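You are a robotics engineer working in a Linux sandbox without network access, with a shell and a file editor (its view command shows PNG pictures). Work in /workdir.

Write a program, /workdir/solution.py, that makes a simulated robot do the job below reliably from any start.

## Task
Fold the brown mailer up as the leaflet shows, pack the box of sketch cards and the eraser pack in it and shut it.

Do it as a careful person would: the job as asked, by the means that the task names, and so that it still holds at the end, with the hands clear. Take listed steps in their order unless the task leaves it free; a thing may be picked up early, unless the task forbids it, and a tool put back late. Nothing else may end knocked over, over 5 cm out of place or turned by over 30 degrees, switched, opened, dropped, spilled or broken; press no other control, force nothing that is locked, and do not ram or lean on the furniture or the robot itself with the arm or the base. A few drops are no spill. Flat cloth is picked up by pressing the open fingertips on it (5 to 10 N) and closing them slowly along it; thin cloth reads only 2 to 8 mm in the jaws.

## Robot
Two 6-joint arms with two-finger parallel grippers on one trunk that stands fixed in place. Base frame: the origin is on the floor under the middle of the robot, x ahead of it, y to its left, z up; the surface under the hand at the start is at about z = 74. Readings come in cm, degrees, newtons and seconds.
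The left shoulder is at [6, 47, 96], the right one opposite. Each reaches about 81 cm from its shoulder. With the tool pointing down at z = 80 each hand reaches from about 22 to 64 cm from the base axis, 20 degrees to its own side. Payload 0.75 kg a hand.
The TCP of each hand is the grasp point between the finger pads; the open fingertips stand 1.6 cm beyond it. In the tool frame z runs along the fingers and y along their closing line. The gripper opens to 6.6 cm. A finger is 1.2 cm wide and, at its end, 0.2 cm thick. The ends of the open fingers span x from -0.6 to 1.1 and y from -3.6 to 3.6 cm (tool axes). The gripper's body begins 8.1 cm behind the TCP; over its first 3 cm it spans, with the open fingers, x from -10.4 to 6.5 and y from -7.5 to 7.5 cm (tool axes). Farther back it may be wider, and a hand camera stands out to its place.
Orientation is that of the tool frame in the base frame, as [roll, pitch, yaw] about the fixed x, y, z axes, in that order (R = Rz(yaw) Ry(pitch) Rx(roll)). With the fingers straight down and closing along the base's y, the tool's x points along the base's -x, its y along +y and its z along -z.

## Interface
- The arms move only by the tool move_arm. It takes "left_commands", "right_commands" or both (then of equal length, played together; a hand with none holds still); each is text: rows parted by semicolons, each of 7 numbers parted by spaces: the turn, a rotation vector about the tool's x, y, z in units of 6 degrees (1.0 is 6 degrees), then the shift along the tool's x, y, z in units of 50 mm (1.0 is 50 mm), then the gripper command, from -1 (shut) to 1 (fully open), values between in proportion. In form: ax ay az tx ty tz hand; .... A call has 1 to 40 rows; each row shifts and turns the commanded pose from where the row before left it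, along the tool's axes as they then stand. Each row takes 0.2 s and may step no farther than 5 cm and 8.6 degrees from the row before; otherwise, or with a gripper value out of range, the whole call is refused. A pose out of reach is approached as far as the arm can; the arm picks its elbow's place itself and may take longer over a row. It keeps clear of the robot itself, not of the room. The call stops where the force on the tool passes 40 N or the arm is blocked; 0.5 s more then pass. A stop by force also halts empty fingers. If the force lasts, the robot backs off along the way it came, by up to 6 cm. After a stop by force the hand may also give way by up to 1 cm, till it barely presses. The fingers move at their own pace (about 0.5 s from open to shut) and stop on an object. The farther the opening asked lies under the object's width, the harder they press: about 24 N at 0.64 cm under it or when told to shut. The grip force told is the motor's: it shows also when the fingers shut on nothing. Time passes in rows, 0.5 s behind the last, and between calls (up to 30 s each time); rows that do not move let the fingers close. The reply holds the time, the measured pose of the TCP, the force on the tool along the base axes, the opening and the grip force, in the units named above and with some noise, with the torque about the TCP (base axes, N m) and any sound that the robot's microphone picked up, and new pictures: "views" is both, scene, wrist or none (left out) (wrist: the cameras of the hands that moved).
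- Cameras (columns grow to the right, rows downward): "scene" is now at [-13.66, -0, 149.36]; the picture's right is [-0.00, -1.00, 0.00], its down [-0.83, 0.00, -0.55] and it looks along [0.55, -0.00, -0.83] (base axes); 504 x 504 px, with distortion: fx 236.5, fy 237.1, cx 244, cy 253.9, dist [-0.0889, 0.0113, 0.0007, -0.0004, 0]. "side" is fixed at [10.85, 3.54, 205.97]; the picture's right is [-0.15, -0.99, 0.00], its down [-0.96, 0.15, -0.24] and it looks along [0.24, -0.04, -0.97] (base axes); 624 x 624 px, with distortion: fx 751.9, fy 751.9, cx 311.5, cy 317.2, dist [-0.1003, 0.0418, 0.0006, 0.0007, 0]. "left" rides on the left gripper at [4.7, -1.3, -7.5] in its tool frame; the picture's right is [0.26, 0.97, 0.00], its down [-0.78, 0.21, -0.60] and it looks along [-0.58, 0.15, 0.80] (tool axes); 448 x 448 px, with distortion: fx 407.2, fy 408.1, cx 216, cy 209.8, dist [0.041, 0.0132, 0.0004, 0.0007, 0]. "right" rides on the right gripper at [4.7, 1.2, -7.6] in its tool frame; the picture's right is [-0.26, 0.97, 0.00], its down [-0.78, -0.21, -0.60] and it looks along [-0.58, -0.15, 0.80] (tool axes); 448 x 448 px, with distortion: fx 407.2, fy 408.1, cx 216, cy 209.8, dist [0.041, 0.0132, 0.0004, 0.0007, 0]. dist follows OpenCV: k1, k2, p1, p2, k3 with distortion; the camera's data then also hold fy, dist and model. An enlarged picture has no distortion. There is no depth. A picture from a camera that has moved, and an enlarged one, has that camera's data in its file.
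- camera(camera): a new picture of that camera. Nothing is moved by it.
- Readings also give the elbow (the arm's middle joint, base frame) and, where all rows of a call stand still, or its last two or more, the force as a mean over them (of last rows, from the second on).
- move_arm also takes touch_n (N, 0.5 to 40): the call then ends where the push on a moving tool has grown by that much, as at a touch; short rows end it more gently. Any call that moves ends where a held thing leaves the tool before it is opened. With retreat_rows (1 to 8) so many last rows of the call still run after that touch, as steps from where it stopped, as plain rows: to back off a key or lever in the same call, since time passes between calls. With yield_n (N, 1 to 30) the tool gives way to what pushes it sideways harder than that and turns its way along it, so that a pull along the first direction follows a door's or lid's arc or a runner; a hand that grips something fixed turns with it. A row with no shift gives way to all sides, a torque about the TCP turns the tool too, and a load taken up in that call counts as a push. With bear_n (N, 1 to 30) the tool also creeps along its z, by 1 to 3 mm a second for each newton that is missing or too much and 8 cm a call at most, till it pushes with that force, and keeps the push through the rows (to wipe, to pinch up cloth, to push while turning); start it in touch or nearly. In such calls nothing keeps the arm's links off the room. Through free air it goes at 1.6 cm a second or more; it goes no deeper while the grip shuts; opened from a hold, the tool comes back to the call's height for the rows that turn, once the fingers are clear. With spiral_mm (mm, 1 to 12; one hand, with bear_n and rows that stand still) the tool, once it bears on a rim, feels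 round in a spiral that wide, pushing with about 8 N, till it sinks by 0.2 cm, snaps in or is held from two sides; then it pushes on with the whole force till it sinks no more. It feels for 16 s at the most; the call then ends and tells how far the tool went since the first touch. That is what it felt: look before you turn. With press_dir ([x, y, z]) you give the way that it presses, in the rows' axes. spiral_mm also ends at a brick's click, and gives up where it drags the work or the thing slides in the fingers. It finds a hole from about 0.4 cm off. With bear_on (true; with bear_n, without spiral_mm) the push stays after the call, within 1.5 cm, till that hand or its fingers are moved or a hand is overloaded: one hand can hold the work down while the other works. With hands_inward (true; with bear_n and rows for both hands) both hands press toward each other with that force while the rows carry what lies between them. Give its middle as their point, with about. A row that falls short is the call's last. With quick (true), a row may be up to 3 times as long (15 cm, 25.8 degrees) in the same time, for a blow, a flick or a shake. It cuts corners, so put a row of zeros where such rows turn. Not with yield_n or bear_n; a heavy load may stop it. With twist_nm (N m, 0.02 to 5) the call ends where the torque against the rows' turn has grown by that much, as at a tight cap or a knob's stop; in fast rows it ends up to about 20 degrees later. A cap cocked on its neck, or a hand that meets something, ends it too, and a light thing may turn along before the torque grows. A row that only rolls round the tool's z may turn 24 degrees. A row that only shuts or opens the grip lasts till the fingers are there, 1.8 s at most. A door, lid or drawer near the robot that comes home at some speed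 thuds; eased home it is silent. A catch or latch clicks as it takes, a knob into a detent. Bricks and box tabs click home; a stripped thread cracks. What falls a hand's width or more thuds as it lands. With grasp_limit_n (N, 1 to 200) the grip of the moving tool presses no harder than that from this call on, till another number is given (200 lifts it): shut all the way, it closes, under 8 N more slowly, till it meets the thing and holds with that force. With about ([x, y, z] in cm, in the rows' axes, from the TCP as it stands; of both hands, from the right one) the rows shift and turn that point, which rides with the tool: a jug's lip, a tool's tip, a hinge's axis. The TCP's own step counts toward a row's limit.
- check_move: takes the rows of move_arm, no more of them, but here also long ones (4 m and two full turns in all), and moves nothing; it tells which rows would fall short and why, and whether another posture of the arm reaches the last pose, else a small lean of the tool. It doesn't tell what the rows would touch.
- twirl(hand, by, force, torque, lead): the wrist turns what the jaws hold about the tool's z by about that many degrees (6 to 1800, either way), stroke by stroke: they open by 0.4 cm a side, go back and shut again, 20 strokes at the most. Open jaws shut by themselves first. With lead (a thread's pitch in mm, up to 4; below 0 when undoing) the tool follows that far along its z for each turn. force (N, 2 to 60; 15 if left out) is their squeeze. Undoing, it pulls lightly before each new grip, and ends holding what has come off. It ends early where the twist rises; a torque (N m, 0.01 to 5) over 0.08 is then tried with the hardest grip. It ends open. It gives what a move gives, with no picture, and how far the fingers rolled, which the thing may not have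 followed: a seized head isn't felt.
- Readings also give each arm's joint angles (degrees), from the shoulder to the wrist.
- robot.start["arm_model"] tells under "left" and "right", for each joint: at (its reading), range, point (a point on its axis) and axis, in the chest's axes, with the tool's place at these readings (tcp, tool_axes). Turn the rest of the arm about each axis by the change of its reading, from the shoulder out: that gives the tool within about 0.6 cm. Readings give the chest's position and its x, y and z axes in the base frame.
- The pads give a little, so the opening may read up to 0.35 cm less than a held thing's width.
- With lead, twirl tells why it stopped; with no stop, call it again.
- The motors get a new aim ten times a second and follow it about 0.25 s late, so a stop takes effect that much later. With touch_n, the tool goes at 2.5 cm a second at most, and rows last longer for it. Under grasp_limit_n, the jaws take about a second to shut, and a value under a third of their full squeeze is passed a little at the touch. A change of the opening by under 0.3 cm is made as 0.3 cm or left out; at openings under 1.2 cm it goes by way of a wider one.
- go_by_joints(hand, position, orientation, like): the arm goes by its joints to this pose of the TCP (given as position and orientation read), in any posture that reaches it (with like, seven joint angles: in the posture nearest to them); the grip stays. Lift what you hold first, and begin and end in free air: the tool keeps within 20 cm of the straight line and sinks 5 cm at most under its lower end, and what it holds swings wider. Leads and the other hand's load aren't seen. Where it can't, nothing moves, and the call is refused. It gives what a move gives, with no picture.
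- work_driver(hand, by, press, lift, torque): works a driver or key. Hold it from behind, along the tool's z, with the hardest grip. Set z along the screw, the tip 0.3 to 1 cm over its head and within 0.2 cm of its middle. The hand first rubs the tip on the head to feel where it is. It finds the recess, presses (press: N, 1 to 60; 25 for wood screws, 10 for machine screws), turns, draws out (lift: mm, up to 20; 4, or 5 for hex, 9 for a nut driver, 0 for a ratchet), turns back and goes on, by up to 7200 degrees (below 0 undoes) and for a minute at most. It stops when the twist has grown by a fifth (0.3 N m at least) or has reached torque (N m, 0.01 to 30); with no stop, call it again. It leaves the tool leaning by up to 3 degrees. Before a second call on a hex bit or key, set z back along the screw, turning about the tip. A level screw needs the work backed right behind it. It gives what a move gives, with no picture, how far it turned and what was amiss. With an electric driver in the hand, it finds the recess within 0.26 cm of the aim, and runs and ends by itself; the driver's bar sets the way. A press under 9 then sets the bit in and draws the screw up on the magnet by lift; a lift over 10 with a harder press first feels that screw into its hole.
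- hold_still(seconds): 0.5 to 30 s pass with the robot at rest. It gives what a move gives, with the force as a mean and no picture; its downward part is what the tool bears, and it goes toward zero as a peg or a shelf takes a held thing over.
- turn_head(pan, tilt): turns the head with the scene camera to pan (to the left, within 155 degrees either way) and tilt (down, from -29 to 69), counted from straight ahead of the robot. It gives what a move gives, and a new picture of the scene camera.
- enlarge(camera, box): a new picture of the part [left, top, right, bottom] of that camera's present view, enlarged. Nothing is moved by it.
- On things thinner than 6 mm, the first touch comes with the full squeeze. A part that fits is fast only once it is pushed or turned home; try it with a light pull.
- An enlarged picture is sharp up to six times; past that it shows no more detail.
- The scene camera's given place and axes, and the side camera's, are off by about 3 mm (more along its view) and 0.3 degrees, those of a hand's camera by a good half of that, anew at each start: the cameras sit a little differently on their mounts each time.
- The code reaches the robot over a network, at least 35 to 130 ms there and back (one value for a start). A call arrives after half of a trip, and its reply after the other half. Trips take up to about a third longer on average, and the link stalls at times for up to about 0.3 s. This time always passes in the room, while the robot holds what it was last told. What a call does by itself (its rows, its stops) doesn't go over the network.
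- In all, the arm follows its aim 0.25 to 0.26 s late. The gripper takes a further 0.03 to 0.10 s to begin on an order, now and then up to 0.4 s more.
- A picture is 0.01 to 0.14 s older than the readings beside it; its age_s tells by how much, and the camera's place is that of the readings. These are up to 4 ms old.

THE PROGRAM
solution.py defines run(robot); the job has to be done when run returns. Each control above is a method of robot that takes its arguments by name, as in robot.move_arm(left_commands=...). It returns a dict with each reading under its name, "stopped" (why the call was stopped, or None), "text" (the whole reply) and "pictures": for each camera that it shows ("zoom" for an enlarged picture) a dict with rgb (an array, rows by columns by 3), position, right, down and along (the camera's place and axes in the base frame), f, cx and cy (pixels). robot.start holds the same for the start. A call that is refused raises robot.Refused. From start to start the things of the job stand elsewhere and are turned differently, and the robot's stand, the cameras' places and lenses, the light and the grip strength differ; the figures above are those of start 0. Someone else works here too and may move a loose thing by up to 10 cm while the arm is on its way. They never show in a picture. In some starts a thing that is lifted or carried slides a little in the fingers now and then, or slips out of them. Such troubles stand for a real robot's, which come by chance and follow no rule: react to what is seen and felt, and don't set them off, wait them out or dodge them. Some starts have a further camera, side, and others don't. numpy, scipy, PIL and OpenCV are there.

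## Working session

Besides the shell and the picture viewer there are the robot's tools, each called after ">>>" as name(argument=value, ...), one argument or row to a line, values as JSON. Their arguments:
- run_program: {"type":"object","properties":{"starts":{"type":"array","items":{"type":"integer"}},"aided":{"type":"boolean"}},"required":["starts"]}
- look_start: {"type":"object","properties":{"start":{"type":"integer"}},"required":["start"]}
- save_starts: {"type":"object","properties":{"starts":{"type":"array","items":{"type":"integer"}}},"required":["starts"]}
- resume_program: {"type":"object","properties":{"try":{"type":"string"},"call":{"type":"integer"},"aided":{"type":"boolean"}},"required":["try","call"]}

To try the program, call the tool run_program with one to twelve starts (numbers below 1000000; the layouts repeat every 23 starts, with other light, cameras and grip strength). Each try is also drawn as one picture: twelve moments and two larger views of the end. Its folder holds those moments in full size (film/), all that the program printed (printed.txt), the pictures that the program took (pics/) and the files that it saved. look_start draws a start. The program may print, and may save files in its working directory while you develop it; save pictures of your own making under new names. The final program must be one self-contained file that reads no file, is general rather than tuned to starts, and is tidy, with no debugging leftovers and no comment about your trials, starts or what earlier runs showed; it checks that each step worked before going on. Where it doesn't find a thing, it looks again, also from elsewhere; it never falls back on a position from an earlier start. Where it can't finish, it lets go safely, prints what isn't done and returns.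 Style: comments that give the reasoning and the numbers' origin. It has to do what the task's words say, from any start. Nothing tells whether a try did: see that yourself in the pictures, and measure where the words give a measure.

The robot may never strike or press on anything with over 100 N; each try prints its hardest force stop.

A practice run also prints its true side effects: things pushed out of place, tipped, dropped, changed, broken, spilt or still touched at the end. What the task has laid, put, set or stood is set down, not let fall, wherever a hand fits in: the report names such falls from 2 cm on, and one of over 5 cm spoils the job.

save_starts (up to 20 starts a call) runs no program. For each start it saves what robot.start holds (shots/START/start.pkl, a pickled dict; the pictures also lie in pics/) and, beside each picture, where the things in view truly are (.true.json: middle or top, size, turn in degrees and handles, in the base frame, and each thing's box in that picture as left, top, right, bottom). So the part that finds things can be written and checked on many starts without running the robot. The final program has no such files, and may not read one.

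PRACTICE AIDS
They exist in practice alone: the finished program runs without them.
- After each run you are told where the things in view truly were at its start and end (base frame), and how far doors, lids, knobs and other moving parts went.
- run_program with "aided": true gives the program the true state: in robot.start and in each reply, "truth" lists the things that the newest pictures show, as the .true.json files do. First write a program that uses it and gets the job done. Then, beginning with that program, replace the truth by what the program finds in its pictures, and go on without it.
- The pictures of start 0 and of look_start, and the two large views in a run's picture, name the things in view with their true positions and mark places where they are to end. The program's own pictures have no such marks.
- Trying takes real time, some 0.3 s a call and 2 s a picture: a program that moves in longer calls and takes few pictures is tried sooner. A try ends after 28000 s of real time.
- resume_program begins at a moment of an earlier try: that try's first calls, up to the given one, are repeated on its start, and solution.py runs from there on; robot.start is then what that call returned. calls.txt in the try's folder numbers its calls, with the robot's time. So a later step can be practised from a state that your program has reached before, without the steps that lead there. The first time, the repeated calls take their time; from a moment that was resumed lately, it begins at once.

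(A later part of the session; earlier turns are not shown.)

```bash
cd /workdir && cat dev/harness.py dev/dry.py dev/fake.py; cat /tmp/margins.py /tmp/rollJ.py; ls /tmp/*.py | head -50
```

```text
# ---- development harness
import pickle, glob, os, copy, traceback
np.set_printoptions(precision=2, suppress=True, linewidth=200)
TN={'front wall':'front','back wall':'back','lid':'lid'}
for _s in SIDES:
    for _a,_b in (('outer wall','outer'),('wall top','rim'),('inner wall','inner'),('front ear','front ear'),('back ear','back ear'),('lid wing','wing')): TN[NAME[_s]+' '+_a]=(_b,_s)
def short(n): return n if isinstance(n,str) else ''.join(w[0] for w in n[0].split()).upper()+{'outer':'u','rim':'m','inner':'n','wing':'g'}.get(n[0],'')+'LR'[n[1]<0].lower()
class Tap:
    def __init__(s,robot,n=0):
        s._r=robot; s.start=robot.start; s.Refused=robot.Refused; s.n=n; s.truth={}; s.fresh={}; s.t=0; s.note(robot.start)
    def note(s,r):
        s.t=r.get('t',s.t)
        for t in r.get('truth') or []:
            n=t['name'].replace('brown mailer ',''); n=TN.get(n,'tuck' if 'tuck' in n else n); s.truth[n]=t; s.fresh[n]=s.n
        if r.get('stopped') or 'heard' in r.get('text',''): LOG('   keys',[k for k in r if not k.startswith(('left_','right_'))])
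        if 'text' in r:
            for l in r['text'].split('\n'):
                if l and not l.startswith(('left_','right_','left joints','right joints','t:','chest','head','picture')) and 'it has an f' not in l and 'stops so far' not in l and 'truth' not in l: LOG('   >>',l[:200])
    def __getattr__(s,name):
        def f(**k):
            s.n+=1; r=getattr(s._r,name)(**k); s.note(r); return r
        return f
_LOGF=[None]; _print=print
def LOG(*a):
    if _LOGF[0] is None: _LOGF[0]=open('log.txt','w')
    _print(*a,file=_LOGF[0],flush=True)
def true_M(job):
    t=job.robot.truth['brown mailer']; return flat_pose(t['centre'][0],t['centre'][1],74.,t['yaw']+90)
def true_angles(job): return {k:v['now'] for k,v in job.robot.truth.items() if 'now' in v}
def T(job,label='',cam='scene',half=20):
    if cam=='scene': job.zoom(apply(job.M,[2,0,3]),half)
    elif cam=='side':
        c=View(job.side_pic); Q=apply(inv(c.given),apply(job.M,[2,0,3])); x,y=c.pixels(Q); d=half/Q[2]*c.f[0]
        job.robot.enlarge(camera='side',box=[int(x-d),int(y-d),int(x+d),int(y+d)])
    elif cam: job.robot.camera(camera=cam)
    R=job.robot; t=R.truth.get('brown mailer')
    if t: LOG('T#%d'%R.n,label,t['centre'],t['yaw']+90,'tilt',t['tilt'],' '.join('%s=%.0f%s'%(short(k),v['now'],'' if R.fresh[k]==R.n else '?') for k,v in sorted(R.truth.items(),key=lambda kv:str(kv[0])) if 'now' in v and abs(v['now'])>.5))
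def S(job,*sides):
    for s in sides:
        h=job.arms[s]; Mi=inv(job.M)
        LOG('  #%d'%job.robot.n,NAME[s][0],'at',(Mi@h.now)[:3,3],'lag',Mi[:3,:3]@h.lag,'F',Mi[:3,:3]@h.force,'o',h.width,'w%d'%h.q_read[4])
def save(job,name):
    r=job.robot; job.__dict__.pop('_mis',0); job.robot=job.arms.robot=None
    pickle.dump((to_plain(job.__dict__),r.n,r.truth),open('state_%s.pkl'%name,'wb')); job.robot=job.arms.robot=r
    LOG('saved',name,'call',r.n,'t',r.t)
def to_plain(o):
    if isinstance(o,dict): return {k:to_plain(v) for k,v in o.items()}
    if isinstance(o,(list,tuple)): return type(o)(to_plain(v) for v in o)
    if type(o).__name__ in globals() and hasattr(o,'__dict__'): return {'__cls__':type(o).__name__,'d':to_plain(o.__dict__)}
    return o
def from_plain(o):
    if isinstance(o,dict):
        if '__cls__' in o:
            x=object.__new__(globals()[o['__cls__']]); x.__dict__=from_plain(o['d']); return x
        return {k:from_plain(v) for k,v in o.items()}
    if isinstance(o,(list,tuple)): return type(o)(from_plain(v) for v in o)
    return o
def load(robot,cls,run,name):
    d,n,truth=pickle.load(open(glob.glob('/workdir/runs/%s*/state_%s.pkl'%(run,name))[0],'rb'))
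    job=object.__new__(cls); job.__dict__=from_plain(d); job.robot=job.arms.robot=Tap(robot,n)
    for k,v in truth.items(): job.robot.truth.setdefault(k,v); job.robot.fresh.setdefault(k,0)
    return job
def fresh(robot,cls):
    job=cls(Tap(robot)); return job
T_=T
def noted(job,angles): return lambda f:f
def Q(job,s,label=''):
    h=job.arms[s]; LOG('  q',label,h.q_read.astype(int),'err',h.q_goal-h.q_read,'way',h.way.round(0).astype(int),'lag',h.lag,'F',h.force)
def truth_pose(job):
    R=job.robot; A=[];B=[]; F=panel_frames(true_angles(job))
    for k,t in R.truth.items():
        if 'pivot' in t and R.fresh[k]==R.n and k in PANELS and (PANELS[k].parent=='floor' or k[0] in('rim','inner') and abs(R.truth.get(('outer',k[1]),{}).get('now',99))<5):
            A.append(apply(F[PANELS[k].parent],PANELS[k].hinge)[:2]); B.append(t['pivot'][:2])
    t=R.truth['brown mailer']; A=np.array(A+[[0,0]]); B=np.array(B+[t['centre'][:2]])
    f=lambda x:np.r_[(A@turn(Z,x[2])[:2,:2].T+x[:2]-B).ravel()/.04,(x[2]-t['yaw']-90)/.3]
    return least_squares(f,[*t['centre'][:2],t['yaw']+90],loss='soft_l1').x
def sync(job,label='',off=(-.67,0,-.45)):
    T(job,label); x=truth_pose(job)+off; job.M=flat_pose(x[0],x[1],74,x[2]); job.angles=true_angles(job)
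def true_item(job,name,off=(-.67,0)):
    t=job.robot.truth[name]; return flat_pose(t['centre'][0]+off[0],t['centre'][1]+off[1],74,t['yaw'])

# ---- automatic log of the moves
import sys
JOB=[None]; WATCH=set()
_move=Arms.move
def logged_move(self,paths,grip=None,push=None,**k):
    fr=sys._getframe(1); names=[]
    while fr and len(names)<2:
        if fr.f_code.co_name not in('<lambda>','step','until','logged_move'): names.append((fr.f_code.co_name,fr.f_lineno))
        fr=fr.f_back
    job=JOB[0]
    try: return _move(self,paths,grip,push,**k)
    finally:
        if job is not None and not getattr(job,'dry',0):
            Mi=inv(job.M) if job.M is not None else np.eye(4); o=''
            for s in SIDES:
                if s in paths or s in (grip or {}) or s in (push or {}):
                    h=self[s]; f=lambda v,d:' '.join('%.*f'%(d,x) for x in v)
                    o+=' | %s %s lag %s F %s o%.2f'%(NAME[s][0],f((Mi@h.now)[:3,3],1),f(Mi[:3,:3]@h.lag,1),f(Mi[:3,:3]@h.force,0),h.width)
            LOG('  #%d %s:%d<%s%s'%(job.robot.n,*names[0],names[1][0],o))
            if names[0][0] in WATCH or names[1][0] in WATCH and names[0][0] not in('leave','come'): T(job,'')
Arms.move=logged_move
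DATA=[]
def pack_view(v): return dict(png=cv2.imencode('.png',v.rgb)[1],f=v.f,centre=v.centre,dist=v.dist,given=v.given,pose=v.pose)
def keep(job,kind,**more):
    """a record for working on the vision offline"""
    R=job.robot; DATA.append(dict(kind=kind,n=R.n,views=[pack_view(v) for v in VIEWS],hands=[(h.now,h.opening) for h in job.arms.hands.values()],
        truth=copy.deepcopy(R.truth),fresh=dict(R.fresh),D=getattr(job,'D',None),palettes={k:dict(vars(p)) for k,p in job.palettes.items()},**more))
    pickle.dump(DATA[-1],open('data2.pkl','ab')); DATA.clear(); VIEWS.clear()
VIEWS=[]
TRUE_NAME={RIGHT:'box of sketch cards',LEFT:'eraser pack'}
def aided_M(job):
    x=truth_pose(job); return job.D@flat_pose(x[0],x[1],74,x[2])
def aided_item(job,item):
    t=job.robot.truth[TRUE_NAME[item.side]]; return job.D@flat_pose(t['centre'][0],t['centre'][1],t['foot_top_z'][0],t['yaw'])
def P3(T): return '(%.2f %.2f %.1f)'%(T[0,3],T[1,3],yaw_of(T))
class Logged:
    """uses no truth; logs it where there is some"""
    def zoom(self,*a):
        v=super().zoom(*a); VIEWS.append(v); return v
    def hand_view(self,*a):
        v=super().hand_view(*a); VIEWS.append(v); return v
    def prepare(self):
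        super().prepare(); self.D=None
        if self.robot.truth: x=truth_pose(self); self.D=self.M@inv(flat_pose(x[0],x[1],74,x[2])); LOG('D',P3(self.D))
        LOG('M',P3(self.M),'easel %.1f %.1f leaflet %.1f table %.1f'%(self.easel_x,self.easel_y,self.leaflet_x,self.table_x))
        for s in SIDES: LOG('offsets',self.arms[s].offsets,'mount',self.arms[s].mount[:3,3])
        for k,p in self.palettes.items(): LOG('palette',k,np.array(list(vars(p).values()))*[100,100,1,100,100])
        keep(self,'prepare',M=self.M)
    def misfit(self,*a):
        m=super().misfit(*a); self._mis=getattr(self,'_mis',[])+[round(float(m),1)]; return m
    def look(self,creases=()):
        prior=dict(M0=self.M,angles0=dict(self.angles),creases=list(creases)); self._mis=[]; VIEWS.clear()
        try: super().look(creases)
        finally:
            R=self.robot; ta=true_angles(self); o=''
            if self.D is not None: o='err '+P3(inv(aided_M(self))@self.M)+' tilt %s'%R.truth['brown mailer']['tilt']
            LOG('LOOK #%d t%.0f'%(R.n,R.t),P3(self.M),o,'misfit',self._mis,' '.join('%s=%.0f'%(short(k),a)+('/%.0f'%ta[k] if R.fresh.get(k)==R.n and abs(ta[k]-a)>3 else '') for k,a in self.angles.items() if k in creases or abs(a-prior['angles0'][k])>3 or R.fresh.get(k)==R.n and abs(ta[k]-a)>7))
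            keep(self,'look',M=self.M,angles=dict(self.angles),**prior)
    def expect_unmoved(self):
        VIEWS.clear()
        try: super().expect_unmoved()
        finally:
            if VIEWS:
                if self.D is not None and norm((aided_M(self)-self.M)[:3,3])>.5: LOG('UNMOVED? true',P3(aided_M(self)),'taken',P3(self.M))
                keep(self,'unmoved',M=self.M,angles=dict(self.angles))
    def find(self,item):
        VIEWS.clear()
        try: super().find(item); LOG('FIND',item.name,P3(item.pose),'in M',P3(inv(self.M)@item.pose),'edge'*item.on_edge,'true %s tilt %s'%(P3(aided_item(self,item)),self.robot.truth[TRUE_NAME[item.side]]['tilt']) if self.D is not None else '')
        finally: keep(self,'find',side=item.side,A=item.pose,M=self.M,angles=dict(self.angles))
    def close_look(self,item):
        VIEWS.clear(); A=None
        try: A=super().close_look(item); LOG('CLOSE',P3(inv(item.pose)@A)); return A
        finally: keep(self,'close',side=item.side,A0=item.pose,A=A,on_edge=item.on_edge)
def play_stages(job,first=0,last=99):
    JOB[0]=job
    for k,(_,stage) in list(enumerate(job.stages()))[first:last+1]:
        LOG('==== stage',k)
        try: stage()
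        except Trouble as e: print('NOT DONE:',e); return
        save(job,'s%d'%k)
    print('all done, t=%.0f'%job.robot.t)

def print(*a,**k):
    _print(*a,**k)
    if 'fake' not in sys.modules: LOG('!!',*a)

def load_at(robot,cls,run,name,n):
    """the job as it was after the look that ended at call n"""
    job=load(robot,cls,run,name); f=open(glob.glob('/workdir/runs/%s*/data2.pkl'%run)[0],'rb')
    while True:
        r=pickle.load(f)
        if r['kind']=='look' and r['n']==n: break
    job.M,job.angles=r['M'],r['angles']; job.robot.n=n
    s=job.robot._r.hold_still(seconds=0.5)
    for h in job.arms.hands.values(): h.read(s); h.opening=h.width; h.adopt(h.forward(h.q_read+h.sag))
    return job
#!/usr/bin/env python3
"""dry.py <<EOF ... script using j ... EOF : runs the program's motions with ideal arms and reports tight places."""
import sys; sys.path.insert(0,'/workdir/dev'); import fake,numpy as np,cv2,traceback,pickle
G=fake.source(); globals().update({k:v for k,v in G.items() if k[0]!='_'})
NOTES=[]; SHOTS=[]; OBST={}; ONLY=[]
def noted(job,angles):
    def deco(f):
        def g(*a,**k):
            T=f(*a,**k); NOTES.append((T,angles(*a,**k))); return T
        return g
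    return deco
G['noted']=noted
for n in ('S','T_','T','LOG','sync'): globals()[n]=G[n]=lambda *a,**k:None
def hand_cloud(T,o,k=3): return np.vstack([apply(P,fake.PARTS[a]['S'][::k]) for a,P in fake.part_poses(T,o).items()])
def card_gaps(M,ang,T,o):
    F=panel_frames(ang); PP=fake.part_poses(T,o); out={}; c=apply(T,[0,0,-11])
    tips=[apply(T,[0,sg*o/2,0]) for sg in (1,-1)]
    for n in F:
        W=apply(M@F[n],fake.panel_samples(G,n)); W=W[np.linalg.norm(W-c,axis=1)<15]
        if not len(W): continue
        for a,P in PP.items():
            V=W[np.linalg.norm(W-tips[a=='f-'],axis=1)>1.7] if a[0]=='f' else W
            if len(V):
                d=fake.sd(a,P,V).min()-.125
                if d<(.1 if a[0]=='f' else 1.0): out[short(n)+'/'+(a[0] if a[0]=='f' else a)]=min(d,out.get(short(n)+'/'+a[0],9))
    return out
class DryArms(Arms):
    def __init__(s,job):
        s.job=job; s.hands=fake.hands(G); s.quiet=False; s.carrying=False
        for k,h in s.hands.items():
            A=job.parked(k); h.q_goal=h.q_read=h.inverse(A,h.at); h.opening=h.width=OPEN; h.sag=np.zeros(6)
    def play(s,rows,options):
        rows={k:[x[:2] for x in r] for k,r in rows.items()}; n=len(next(iter(rows.values()))); bad={}
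        def low(key,v,i):
            if v<bad.get(key,(99,))[0]: bad[key]=(v,i)
        for i in range(n):
            for k,r in rows.items():
                h=s[k]; T,o=r[i]; q=h.inverse(T,h.q_goal); t=NAME[k][0]+':'
                if np.abs(q-h.q_goal).max()>22: low(t+'jump',-np.abs(q-h.q_goal).max(),i)
                h.q_goal=h.q_read=q; h.opening=o; h.width=max(o,getattr(s,'held',.25))
                reach=norm(T[:3,3]-21.55*T[:3,2]-[6,k*47,96]); m=np.minimum(q-h.limits[:,0],h.limits[:,1]-q)
                if reach>57.5: low(t+'reach',58.5-reach,i)
                if m.min()<10: low(t+'limit%d'%(m.argmin()+1),m.min(),i)
                if q[4]<15: low(t+'pitch',q[4],i)
            if s.quiet or (i%2 and i<n-1): continue
            ang=dict(s.job.angles)
            for k,r in rows.items():
                if NOTES:
                    d=[norm(N[:3,3]-r[i][0][:3,3])+norm(N[:3,:3]-r[i][0][:3,:3]) for N,_ in NOTES]
                    if min(d)<1: ang.update(NOTES[int(np.argmin(d))][1])
            for k,h in s.hands.items():
                T,o=h.goal,h.opening; t=NAME[k][0]+':'
                if k in rows or ang!=s.job.angles:
                    for key,v in card_gaps(s.job.M,ang,T,o).items(): low(t+key,v,i)
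                if k in rows:
                    d,a,w=fake.hand_room(T,o)
                    if d<(1.5 if w=='plate' else .8): low(t+w+'/'+a,d,i)
                    if OBST:
                        W=hand_cloud(T,o)
                        for nm,(B,size) in OBST.items():
                            d=(np.abs(apply(inv(B),W)-[0,0,size[2]/2])-np.array(size)/2).max(1).min()
                            if d<3: low(t+nm,d,i)
            hh=fake.hand_hand(s[1].goal,s[1].opening,s[-1].goal,s[-1].opening)
            if hh[0]<2.5: low('HH/%s/%s'%hh[1:],hh[0],i)
            s.last=ang
        if ONLY: bad={k:v for k,v in bad.items() if any(o in k for o in ONLY)}
        if bad:
            fr=[f for f in traceback.extract_stack() if f.name not in('move','play','<module>','logged_move')]
            print('%s:%s<%s [%d]'%(fr[-1].name if fr else '',(fr[-1].lineno if fr else 0),fr[-2].name if len(fr)>1 else '',n),' '.join('%s=%.1f@%d'%(k,*v) for k,v in bad.items()))
        return {'stopped':None}
    def take(s,reply,moved): pass
class Dummy:
    def __getattr__(s,n): return lambda **k:{}
def dry(cls,x=34,angles=None,lane=0):
    j=object.__new__(cls); j.lane=lane; j.latched=set(); j.easel_x=43.5; j.easel_y=lane+34; j.leaflet_x=65; j.table_x=22; j.expect_unmoved=lambda:None; j.close_look=lambda it:it.pose; j.expect_held=lambda it:None; j.M=flat_pose(x,lane,74,0); j.angles={**{n:0. for n in PANELS if n!='floor'},**(angles or {})}; j.arms=DryArms(j); j.robot=Dummy(); j.dry=True; return j
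def snap(j,ang=None): SHOTS.append((j.M,{**j.angles,**(ang or {})},[(h.goal,h.opening) for h in j.arms.hands.values()]))
exec(sys.stdin.read())
if SHOTS: cv2.imwrite('/workdir/pics/m.png',np.vstack([fake.draw(G,M,a,h,size=300) for M,a,h in SHOTS])[...,::-1])
"""Offline stand-in: ideal kinematics, joint limits, clearances, drawings."""
import sys,glob,pickle,numpy as np,cv2
from scipy.spatial import ConvexHull, cKDTree
def _box(x,y,z): return np.array([[a,b,c] for a in x for b in y for c in z],float)
def _finger(sg):
    P=[]
    for z,x0,x1,y0,y1 in ((0,-.6,.6,0,.2),(-5.3,-2.25,1.95,.42,2.4),(-6.6,-2.85,2.6,.55,2.6),(-9,-2.1,1.9,.55,2.6)):
        P+=list(_box((x0,x1),(sg*y0,sg*y1),(z,)))
    return np.array(P)
def _hull(P):
    h=ConvexHull(P); S=[]
    for s in h.simplices:
        a,b,c=P[s]; n=int(max(np.linalg.norm(a-b),np.linalg.norm(a-c),np.linalg.norm(b-c))/.7)+1
        S+=[a+(b-a)*i/n+(c-a)*k/n for i in range(n+1) for k in range(n+1-i)]
    S=np.array(S); S=S[np.unique(np.round(S/.35).astype(int),axis=0,return_index=True)[1]]
    return dict(P=P,eq=h.equations,S=np.vstack([S,P]),tri=h.simplices)
PARTS={'f+':_hull(_finger(1)),'f-':_hull(_finger(-1)),'rail':_hull(np.vstack([_box((-1.9,1.9),(-7.5,7.5),(-8.9,-11.7)),_box((-3.9,2.9),(-2.2,2.2),(-10.2,-12))])),
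 'd405':_hull(np.array([[x,y,z] for z,x in ((-11.2,-10.5),(-13.7,-11.7),(-15.6,-7.3),(-15,-3.8),(-13,-3.8),(-12.6,-6.5)) for y in (-2.2,2.2)])),
 'cam':_hull(np.array([[x,y,z] for z,x in ((-8.6,5.4),(-9.8,6.4),(-11,4.7),(-9.8,3.8)) for y in (-2.4,2.4)])),
 'wrist':_hull(np.array([[3.8*np.cos(a),3.8*np.sin(a),z] for a in np.arange(8)*np.pi/4 for z in (-12,-24)]))}
def part_poses(T,o):
    out={}
    for n in PARTS:
        D=np.eye(4); D[1,3]={'f+':o/2,'f-':-o/2}.get(n,0); out[n]=T@D
    return out
def _ap(T,P): return P@T[:3,:3].T+T[:3,3]
def sd(n,T,W):
    Q=(W-T[:3,3])@T[:3,:3]; e=PARTS[n]['eq']; return (Q@e[:,:3].T+e[:,3]).max(1)
def hand_hand(Ta,oa,Tb,ob):
    A,B=part_poses(Ta,oa),part_poses(Tb,ob); best=(99,)
    for a in A:
        W=_ap(A[a],PARTS[a]['S'][::2])
        for b in B:
            if np.linalg.norm(W.mean(0)-_ap(B[b],PARTS[b]['P']).mean(0))>20: continue
            d=sd(b,B[b],W).min()
            if d<best[0]: best=(round(float(d),1),a,b)
    return best
def hand_room(T,o):
    best=(99,); fb=99
    for a,P in part_poses(T,o).items():
        W=_ap(P,PARTS[a]['S'])
        pl=np.maximum(W[:,0]-18.3,W[:,2]-82.2).min()
        if pl<best[0]: best=(round(float(pl),1),a,'plate')
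        t=W[:,2].min()-74
        if a[0]!='f' and t<best[0]: best=(round(float(t),1),a,'table')
    return best
_PS={}
def panel_samples(G,name):
    if name not in _PS:
        o=G['PANELS'][name].outline; lo,hi=o.min(0),o.max(0)
        P=[(u,v) for u in np.arange(lo[0],hi[0],.4) for v in np.arange(lo[1],hi[1],.4) if cv2.pointPolygonTest(o.astype(np.float32),(float(u),float(v)),False)>=0]
        for a,b in zip(o,np.roll(o,-1,0)):
            n=int(np.linalg.norm(a-b)/.2)+1; P+=[a+(b-a)*i/n for i in range(n)]
        _PS[name]=np.c_[np.array(P),np.full(len(P),.125)]
    return _PS[name]
def hand_card(G,M,ang,T,o,lim=.6):
    F=G['panel_frames'](ang); out=[]
    PP=part_poses(T,o)
    for n in F:
        W=_ap(M@F[n],panel_samples(G,n))
        for a,P in PP.items():
            d=sd(a,P,W).min()-.125
            if d<lim: out.append((n,a,round(float(d),2)))
    return out
def draw(G,M,ang,hands,views=((0,0),(90,0),(0,89),(35,35)),size=380,half=20,centre=(2,0,7),label=''):
    """views: (azimuth, elevation); azimuth 0 looks from the robot, 90 from the left"""
    F=G['panel_frames'](ang); polys=[]; Mi=np.linalg.inv(M)
    for n,p in G['PANELS'].items():
        polys.append((_ap(F[n],np.c_[p.outline,np.full(len(p.outline),.125)]),(215,170,110),1))
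    for k,(T,o) in enumerate(hands):
        for a,P in part_poses(Mi@T,o).items():
            W=_ap(P,PARTS[a]['P'])
            for t in PARTS[a]['tri']: polys.append((W[t],(110,130,220) if k==0 else (220,110,120),0))
    ims=[]
    for az,el in views:
        az,el=np.radians([az,el]); fw=np.array([np.cos(az)*np.cos(el),-np.sin(az)*np.cos(el),-np.sin(el)]); r=np.array([-np.sin(az),-np.cos(az),0]); dn=np.cross(fw,r)
        im=np.full((size,size,3),245,np.uint8); zb=np.full((size,size),1e9); s=size/2/half; yy,xx=np.mgrid[:size,:size]; edges=[]
        for P,c,e in polys:
            Q=np.c_[(P-centre)@r*s+size/2,(P-centre)@dn*s+size/2,(P-centre)@fw]
            nrm=np.sum(np.cross(Q,np.roll(Q,-1,0)),0); n3=np.sum(np.cross(P,np.roll(P,-1,0)),0); n3/=np.linalg.norm(n3)+1e-9
            if e: edges.append(Q)
            if abs(nrm[2])<1e-3: continue
            m=np.zeros((size,size),np.uint8); cv2.fillPoly(m,[np.round(Q[:,:2]).astype(np.int32)],1); iy,ix=np.nonzero(m)
            z=np.clip(Q[0,2]-(nrm[0]*(ix-Q[0,0])+nrm[1]*(iy-Q[0,1]))/nrm[2],Q[:,2].min(),Q[:,2].max()); ok=z<zb[iy,ix]
            zb[iy[ok],ix[ok]]=z[ok]; im[iy[ok],ix[ok]]=np.array(c)*(.6+.4*abs(n3@[.3,.5,.81]))
        for Q in edges:
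            for a,b in zip(Q,np.roll(Q,-1,0)):
                L=a+(b-a)*np.linspace(0,1,int(np.linalg.norm((a-b)[:2]))+2)[:,None]; ix,iy=np.round(L[:,:2]).astype(int).T
                ok=(ix>=0)&(iy>=0)&(ix<size)&(iy<size); ix,iy,z=ix[ok],iy[ok],L[ok,2]; vis=z<zb[iy,ix]+.4
                im[iy[vis],ix[vis]]=(60,30,0); h=~vis&(np.arange(len(ix))%4==0); im[iy[h],ix[h]]=(120,80,40)
        ims.append(im)
    im=np.hstack(ims); cv2.putText(im,label,(3,14),0,.45,(0,0,0),1); return im
def source():
    G={}
    exec(''.join(open(f).read() for f in sorted(glob.glob('/workdir/src/[a-y]_*.py')))+open('/workdir/dev/harness.py').read(),G); return G
def hands(G):
    st=pickle.load(open('/workdir/shots/2/start.pkl','rb')); return {s:G['Hand'](s,st) for s in (1,-1)}
def reach(G,h,T,via=None):
    """joint angles reached by a straight move from the parked pose"""
    A=via if via is not None else G['pose']([32,h.side*27,100],G['aim'](h.side,10,0,-60)); q=h.inverse(A,h.at)
    for f in np.linspace(0,1,12): q=h.inverse(G['between'](A,T,f),q)
    w=T[:3,3]-21.55*T[:3,2]-[6,h.side*47,96]
    bad=(q<h.limits[:,0]+4).any() or (q>h.limits[:,1]-4).any() or np.linalg.norm(w)>59
    return ('BAD ' if bad else '')+'r=%.1f q=%s'%(np.linalg.norm(w),q.astype(int))
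import collections,itertools
RES=collections.defaultdict(dict); CUR=[None]
class Q(DryArms):
    def play(s,rows,options):
        fr=[f for f in traceback.extract_stack() if f.name not in('move','play','<module>','logged_move','<lambda>','go','sweep','swing','come','leave','hold','unhold','pinch','hold_floor','hold_rim')]
        for k,r in rows.items():
            h=s[k]
            for T,o,_ in r:
                q=h.inverse(T,h.q_goal); h.q_goal=h.q_read=q; h.opening=o; h.width=max(o,getattr(s,'held',.25))
                m=np.minimum(q-h.limits[:,0],h.limits[:,1]-q); reach=60-norm(T[:3,3]-21.55*T[:3,2]-[6,k*47,96])
                P=apply(T,BODY); pl=np.maximum(P[:,0]-PLATE_X,P[:,2]-PLATE_TOP).min()
                for key,v in [('j%d'%(i+1),m[i]) for i in range(6)]+[('reach',reach),('pitch',q[4]),('plate',pl)]:
                    key=NAME[k][0]+key; d=RES[CUR[0]]
                    if v<d.get(key,(99,))[0]: d[key]=(v,CUR[1])
        return {'stopped':None}
CUR.append(None)
up={'back':90,'front':90}; ears={**up,**{(n+' ear',s):90 for n in('front','back') for s in SIDES}}
tray={**ears,**{(n,s):90 for n in('outer','rim','inner') for s in SIDES}}
E=lambda a,**k:{**up,**{(n+' ear',s):a for n in('front','back') for s in SIDES}}
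steps_=[('pry back',33,{},lambda j:j.pry_ear(RIGHT,'back')),('raise back',33,{},lambda j:j.raise_wall(RIGHT,'back')),
 ('set back',33,{'back':72},lambda j:j.set_wall('back',j.station(35.5))),('pry front',39.5,{'back':90},lambda j:j.pry_ear(RIGHT,'front')),
 ('raise front',39.5,{'back':90},lambda j:j.raise_wall(RIGHT,'front')),('set front',39.5,{'back':90,'front':72},lambda j:j.set_wall('front',j.station(39.5)))]
for s in SIDES:
    steps_+=[('hold_floor '+NAME[s],39.5,up,lambda j,s=s:j.hold_floor(s))]
    for n in END: steps_+=[('ear %s %s'%(n,NAME[s]),39.5,E(-22),lambda j,s=s,n=n:j.fold_ear(s,n))]
    steps_+=[('lift '+NAME[s],39.5,ears,lambda j,s=s:j.lift_side(s)),('roll '+NAME[s],39.5,{**ears,('outer',s):37},lambda j,s=s:j.roll_side(s))]
steps_+=[('bend_flap',39.5,tray,lambda j:j.bend_flap(RIGHT)),('wings_in',39.5,{**tray,'tuck':57},lambda j:j.wings_in(SHUTTING_PLACE))]
for name,x,ang,f in steps_:
    for lane in (0,-5.5):
        for dx,dy,yaw in ((0,0,0),(-1.3,1,4),(-1.3,-1,-4),(1.3,1,-4),(1.3,-1,4),(-1.3,-1,4),(-1.3,1,-4)):
            j=dry(Job,x,ang,lane); j.arms=Q(j); j.M=moved(j.M,[dx,dy,yaw]); CUR[:]=name+(' nominal' if dx==0 else ''),(lane,dx,dy,yaw)
            try: f(j)
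            except Trouble as e: print(name,e)
for n,d in RES.items():
    o=' '.join('%s=%.1f%s'%(k,v,c if 'nominal' not in n else '(%s)'%c[0]) for k,(v,c) in d.items() if v<{'r':1.5,'p':2.5 if 'plate' in k else 10,'j':6}[k[1]])
    if o: print(n,':',o)
class J(Logged,Job):
    def roll_side(self,side):
        mv=self.arms.move; job=self
        def move(paths,grip=None,push=None,**k):
            if side in paths and isinstance(paths[side],list) and k.get('speed')==0.6 and grip and isinstance(grip[side],list):
                for i in range(len(paths[side])):
                    r=mv({side:paths[side][i]},grip={side:grip[side][i]},push={side:push[side][i]},**k)
                    T(job,'wp',cam='side' if hasattr(job,'side_pic') and job.side_pic else 'scene',half=14)
                return r
            return mv(paths,grip,push,**k)
        self.arms.move=move
        try: super().roll_side(side)
        finally: del self.arms.move
/tmp/c1.py
/tmp/c2.py
/tmp/c3.py
/tmp/c4.py
/tmp/d1.py
/tmp/d2.py
/tmp/d3.py
/tmp/drop.py
/tmp/exp.py
/tmp/f1.py
/tmp/f2.py
/tmp/k.py
/tmp/l.py
/tmp/lidJ.py
/tmp/m.py
/tmp/margins.py
/tmp/p.py
/tmp/q.py
/tmp/r.py
/tmp/r2.py
/tmp/rollJ.py
/tmp/shift.py
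/tmp/shut.py
/tmp/shut2.py
/tmp/t1.py
/tmp/t2.py
/tmp/t3.py
/tmp/t4.py
/tmp/t5.py
/tmp/t6.py
```

```bash
cd /workdir && grep -n "hold:" runs/074_start55/log.txt | cut -c1-160; grep -n -B12 -A8 ">>" runs/074_start55/log.txt | sed -n 1,90p | cut -c1-200
```

```text
64:  #61 hold:935<pry_ear | l 8.4 6.0 0.5 lag -0.1 -0.0 -0.2 F -5 5 23 o3.04
73:  #70 hold:935<raise_wall | l -0.9 1.3 0.5 lag -0.1 0.1 -0.3 F -0 3 24 o6.59
103:  #103 hold:935<pry_ear | l -8.3 6.1 0.5 lag -0.0 -0.1 -0.3 F -4 6 24 o3.02
111:  #112 hold:935<raise_wall | l -1.2 2.4 0.3 lag 0.2 -0.1 -0.1 F -1 5 22 o6.55
135:  #139 hold:935<hold_floor | r -2.0 -3.3 0.4 lag 0.3 0.1 -0.2 F -6 -7 26 o0.00
155:  #158 hold:935<hold_floor | r -1.6 -2.7 0.4 lag -0.1 -0.5 -0.2 F -1 -1 21 o0.00
169:  #172 hold:935<hold_floor | r -1.6 -3.3 0.4 lag -0.1 0.1 -0.2 F -5 -5 22 o0.00
182:  #185 hold:935<hold_floor | l -2.2 3.0 0.4 lag 0.5 0.2 -0.1 F -3 4 19 o0.00
213:  #218 hold:935<hold_floor | r -1.7 -3.4 0.4 lag 0.0 0.2 -0.2 F -5 -8 26 o0.00
244:  #248 hold:935<hold_floor | l -1.6 3.3 0.4 lag -0.1 -0.1 -0.1 F -3 3 20 o0.00
17-  #19 park:901<hand_shots | r -3.7 -19.3 30.2 lag 0.1 -0.0 -0.2 F 5 1 2 o6.59
18-D (-0.35 0.01 -0.1)
19-M (31.16 -7.12 11.6) easel 43.2 28.6 leaflet 64.8 table 22.0
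20-offsets [-0.33  0.16 -0.15  1.33  0.97 -0.92] mount [ 0.05 -0.09  0.23]
21-offsets [ 0.89  0.16 -0.08 -2.12  0.76 -0.4 ] mount [ 0.04 -0.16 -0.19]
22-palette 1 [-9.16 -7.76 70.96 -2.85 15.82]
23-palette -1 [-8.48 -7.9  91.8  -2.14 16.28]
24-palette 0 [-8.88 -7.45 70.12 -2.88 16.12]
25-saved s0 call 21 t 42.3
26-==== stage 1
27-FIND the box of sketch cards (50.04 -29.49 92.7) in M (13.99 -25.72 81.1)  true (50.18 -29.61 92.9) tilt 0
28-  #24 come:911<pick | r 14.4 -24.5 5.7 lag -0.2 0.3 0.1 F 1 0 2 o6.59
29:   >> taken
30-CLOSE (0.20 -0.30 -0.6)
31-  #27 pick:1647<set_aside | r 14.2 -25.5 2.5 lag 0.1 -0.1 0.1 F 1 0 1 o6.59
32-  #28 pick:1649<set_aside | r 14.4 -25.5 0.8 lag 0.0 -0.2 -0.0 F -2 1 2 o6.59
33-  #29 pick:1652<set_aside | r 14.3 -25.6 0.7 lag 0.1 -0.1 0.1 F -3 -0 2 o5.55
34-  #30 set_aside:1729<clear_away | r 11.0 -39.1 2.0 lag 0.1 -0.2 0.0 F -1 -0 -2 o5.55
35-  #31 put:1666<set_aside | r 11.1 -39.1 0.7 lag 0.1 -0.2 0.1 F -1 -0 2 o5.55
36-  #32 put:1668<set_aside | r 11.1 -39.2 0.7 lag 0.0 -0.2 0.1 F -1 -0 -0 o6.59
37-  #33 leave:905<put | r -3.4 -19.5 30.3 lag 0.2 -0.1 -0.3 F 0 -0 -3 o6.59
38-LOOK #34 t70 (31.15 -7.08 11.6) err (0.00 0.04 -0.0) tilt 0 misfit [0.8] 
39-FIND the box of sketch cards (49.76 -43.33 154.5) in M (10.92 -39.25 142.9)  true (49.94 -43.51 154.9) tilt 0
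40-saved s1 call 36 t 70.4
41-==== stage 2
42-FIND the eraser pack (53.37 19.52 13.5) in M (27.13 21.58 1.9)  true (53.59 19.68 -167.1) tilt 0
43-  #39 come:911<pick | l 27.2 21.6 5.7 lag 0.1 -0.0 0.3 F 1 0 1 o6.59
44:   >> taken
45-CLOSE (0.27 0.08 -0.0)
46-  #42 pick:1647<set_aside | l 27.4 21.8 2.3 lag 0.0 -0.1 0.3 F -1 1 0 o6.59
47-  #43 pick:1649<set_aside | l 27.5 21.7 0.6 lag -0.1 -0.2 0.2 F -3 4 1 o6.59
48-  #44 pick:1652<set_aside | l 27.7 21.6 0.7 lag -0.3 -0.1 0.1 F -0 1 1 o3.91
49-  #45 set_aside:1729<clear_away | l 3.6 34.6 2.1 lag -0.1 0.1 -0.1 F -1 4 0 o3.91
50-  #46 put:1666<set_aside | l 3.6 34.5 1.0 lag -0.2 0.2 -0.2 F -2 1 1 o3.91
51-  #47 put:1668<set_aside | l 3.6 34.5 0.9 lag -0.2 0.2 -0.1 F -2 2 1 o6.59
52-  #48 leave:905<put | l 7.6 33.2 30.0 lag 0.1 -0.0 -0.0 F -1 0 -2 o6.59
--
129-  #134 set_wall:1420<stand_wall | l -6.0 10.3 3.8 lag 0.0 0.0 0.1 F 1 0 1 o3.53 | r -5.9 -10.3 3.7 lag -0.0 0.0 0.2 F -0 1 2 o3.53
130-  #135 leave:905<set_wall | l -7.6 32.2 30.3 lag 0.1 0.2 -0.3 F 1 -0 -2 o3.53 | r -7.6 -21.5 30.2 lag 0.1 -0.1 -0.2 F 1 2 -2 o3.53
131-LOOK #136 t391 (39.36 -5.40 0.1) err (-0.10 -0.02 -0.0) tilt 0 misfit [0.3] front=92 FEl=-18 FEr=-14
132-saved s4 call 136 t 391.2
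133-==== stage 5
134-  #137 come:911<hold | r -2.1 -3.3 1.1 lag 0.4 0.1 0.3 F 0 -1 2 o0.00
135-  #139 hold:935<hold_floor | r -2.0 -3.3 0.4 lag 0.3 0.1 -0.2 F -6 -7 26 o0.00
136-  #141 come:911<fold_ear | l -12.0 15.3 5.4 lag -0.1 -0.0 -0.0 F -2 3 2 o4.24
137-  #142 fold_ear:1450<fold_ears | l -12.1 11.8 1.9 lag -0.1 -0.1 -0.1 F -1 3 2 o4.24
138-  #143 sweep:1445<fold_ear | l -4.2 9.5 1.9 lag -0.3 -0.3 0.2 F -3 4 1 o4.52
139-  #144 sweep:1445<fold_ear | l -5.0 6.9 2.7 lag -0.3 -0.2 0.3 F -0 2 -1 o2.34
140-   keys ['stopped', 'text', 't', "left joints allow a turn about the tool's z of", 'chest position', 'chest axes', 'head pan, tilt', 'stops so far', 'stopped in row 1 (right hand)', 'truth', 'pict
141:   >> stopped in row 1 (right hand): the force on the tool passed its limit at 40 N (the readings are from after the stop); the commanded pose is now the measured one
142-  #145 fold_ear:1456<fold_ears | l -5.1 6.8 2.7 lag 0.0 0.0 0.0 F 1 0 0 o0.53
143-!! Looking again, as a move was cut short: stopped in row 1 (right hand): the force on the tool passed its limit at 40 N (the readings are from after the stop); the commanded pose is now the measu
144-  #146 withdraw:963<fold_ears | l -5.1 6.6 3.0 lag 0.0 0.2 -0.2 F 1 0 -2 o1.56
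145-  #147 withdraw:963<fold_ears | l -4.9 10.4 7.8 lag -0.1 0.6 -0.8 F 2 -2 -4 o1.54
146-  #148 withdraw:963<fold_ears | l -5.2 10.7 20.8 lag 0.2 0.3 -0.8 F -0 0 -3 o1.54
147-  #149 leave:905<withdraw | l -7.7 32.1 30.8 lag 0.4 0.3 -0.8 F -0 -0 -2 o1.54
148-  #150 withdraw:963<fold_ears | r -1.0 -2.5 2.9 lag -0.7 -0.7 -2.3 F 1 -0 -3 o1.01
149-  #151 withdraw:963<fold_ears | r -1.8 -4.7 8.5 lag -0.8 -0.7 -2.5 F 2 4 -3 o1.01
--
211-LOOK #215 t628 (39.51 -5.19 -0.7) err (-0.13 -0.02 0.3) tilt 0 misfit [2.5] front=90 Oul=36 Inl=2
212-  #216 come:911<hold | r -1.9 -3.4 1.3 lag 0.2 0.2 0.1 F 1 0 2 o0.00
213-  #218 hold:935<hold_floor | r -1.7 -3.4 0.4 lag 0.0 0.2 -0.2 F -5 -8 26 o0.00
214-  #219 come:911<roll_side | l -3.0 22.5 4.4 lag -0.0 0.1 -0.4 F -3 2 3 o1.27
215-  #220 roll_side:1524<lock_side | l -3.9 10.2 8.7 lag -0.5 -0.4 0.0 F -3 5 2 o6.02
216-  #221 roll_side:1524<lock_side | l -2.9 7.4 5.3 lag -0.7 -0.4 -0.6 F -4 8 8 o6.12
217-  #222 roll_side:1524<lock_side | l -2.1 7.7 2.8 lag -0.3 -0.3 0.4 F -3 5 3 o4.29
218-  #223 roll_side:1524<lock_side | l -2.2 8.5 1.6 lag -0.2 -0.1 -0.1 F 3 -4 7 o2.32
219-  #224 roll_side:1527<lock_side | l -2.2 8.5 1.6 lag -0.2 0.4 -0.3 F -3 6 1 o2.30
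220-  #225 roll_side:1530<lock_side | l -2.1 9.0 1.6 lag -0.3 0.0 -0.3 F -4 6 9 o1.29
221-  #226 roll_side:1531<lock_side | l -2.1 9.1 1.6 lag -0.3 -0.1 -0.3 F 3 -3 0 o0.87
222-   keys ['stopped', 'text', 't', "left joints allow a turn about the tool's z of", 'chest position', 'chest axes', 'head pan, tilt', 'heard', 'stops so far', 'truth', 'pictures']
223:   >> heard: click, click
224-  #227 roll_side:1536<lock_side | l -2.1 9.2 1.5 lag -0.3 -0.2 -0.2 F -5 8 10 o0.89
225-  #228 roll_side:1537<lock_side | l -2.2 9.1 1.2 lag -0.2 -0.1 0.1 F 3 -6 -2 o1.60
226-  #229 roll_side:1538<lock_side | l -2.3 9.0 1.2 lag -0.1 -0.1 0.1 F 2 -5 -2 o2.98
227-  #230 leave:905<roll_side | l -7.9 32.2 30.2 lag -0.0 -0.1 -0.2 F 2 -3 1 o2.98
228-  #231 leave:905<unhold | r -7.6 -21.9 30.3 lag 0.4 0.0 -0.3 F -0 1 -2 o0.00
229-LOOK #232 t672 (39.66 -5.05 -0.8) err (-0.17 0.03 0.4) tilt 0 misfit [0.0] Oul=90 Inl=94 BEl=96
230-saved s7 call 232 t 671.8
231-==== stage 8
--
242-LOOK #245 t707 (39.66 -4.94 -0.7) err (-0.20 -0.01 0.3) tilt 0 misfit [0.0] Our=39 Inr=0
243-  #246 come:911<hold | l -1.6 3.4 1.4 lag -0.1 -0.2 0.1 F -1 1 2 o0.00
244-  #248 hold:935<hold_floor | l -1.6 3.3 0.4 lag -0.1 -0.1 -0.1 F -3 3 20 o0.00
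245-  #249 come:911<roll_side | r -2.6 -22.5 4.7 lag -0.4 0.0 -0.3 F -3 -0 2 o1.31
246-  #250 roll_side:1524<lock_side | r -4.3 -10.3 8.5 lag -0.1 0.5 0.2 F -3 -5 2 o5.97
247-  #251 roll_side:1524<lock_side | r -3.4 -7.4 4.6 lag -0.3 0.3 0.1 F -2 -3 3 o6.27
248-  #252 roll_side:1524<lock_side | r -2.7 -7.8 2.5 lag 0.3 0.4 0.7 F -1 -2 2 o4.33
249-  #253 roll_side:1524<lock_side | r -3.0 -8.4 1.3 lag 0.6 -0.0 0.2 F -1 -0 12 o2.36
250-  #254 roll_side:1527<lock_side | r -3.0 -8.4 1.3 lag 0.6 -0.5 -0.0 F -4 -2 5 o2.30
```

```bash
cd /workdir && for d in runs/074_* runs/069_* runs/061_*; do echo -n "$d: "; grep "hold:" $d/log.txt | sed -E 's/.* F (\S+) (\S+) (\S+) o.*/\3/' | tr '\n' ' '; echo; done
```

```text
runs/074_start48: 22 22 22 21 25 23 21 21 
runs/074_start49: 22 20 21 22 24 23 21 24 20 
runs/074_start51: 24 20 23 21 19 24 20 20 23 25 18 22 19 
runs/074_start53: 24 22 23 23 21 22 20 23 
runs/074_start55: 23 24 24 22 26 21 22 19 26 20 
runs/074_start56: 23 22 26 24 21 23 20 22 
runs/074_start57: 22 22 22 22 25 25 22 24 
runs/074_start73: 23 25 21 23 25 22 20 21 22 19 22 22 
runs/069_start26: 25 22 24 22 25 25 26 23 
runs/069_start27: 21 23 21 21 25 23 24 21 
runs/069_start29: 22 21 20 18 25 23 20 18 
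runs/069_start31: 22 21 24 21 23 21 20 22 
runs/069_start32: 22 22 23 23 22 19 26 21 
runs/069_start34: 23 24 23 21 22 22 22 23 
runs/069_start46: 21 19 22 21 26 21 22 24 
runs/069_start47: 19 20 22 22 25 23 23 22 
runs/061_start23: 22 22 24 22 26 23 20 23 
runs/061_start24: 21 21 25 23 24 23 24 22 
runs/061_start25: 24 25 23 24 22 21 21 23 
runs/061_start28: 18 21 22 23 23 24 26 23 22 24 
runs/061_start30: 23 24 22 24 21 22 21 20 
runs/061_start33: 24 22 25 27 25 25 24 22 
runs/061_start4: 18 21 21 19 25 22 23 18 
runs/061_start50: 18 16 22 19 24 24 18 19 
```

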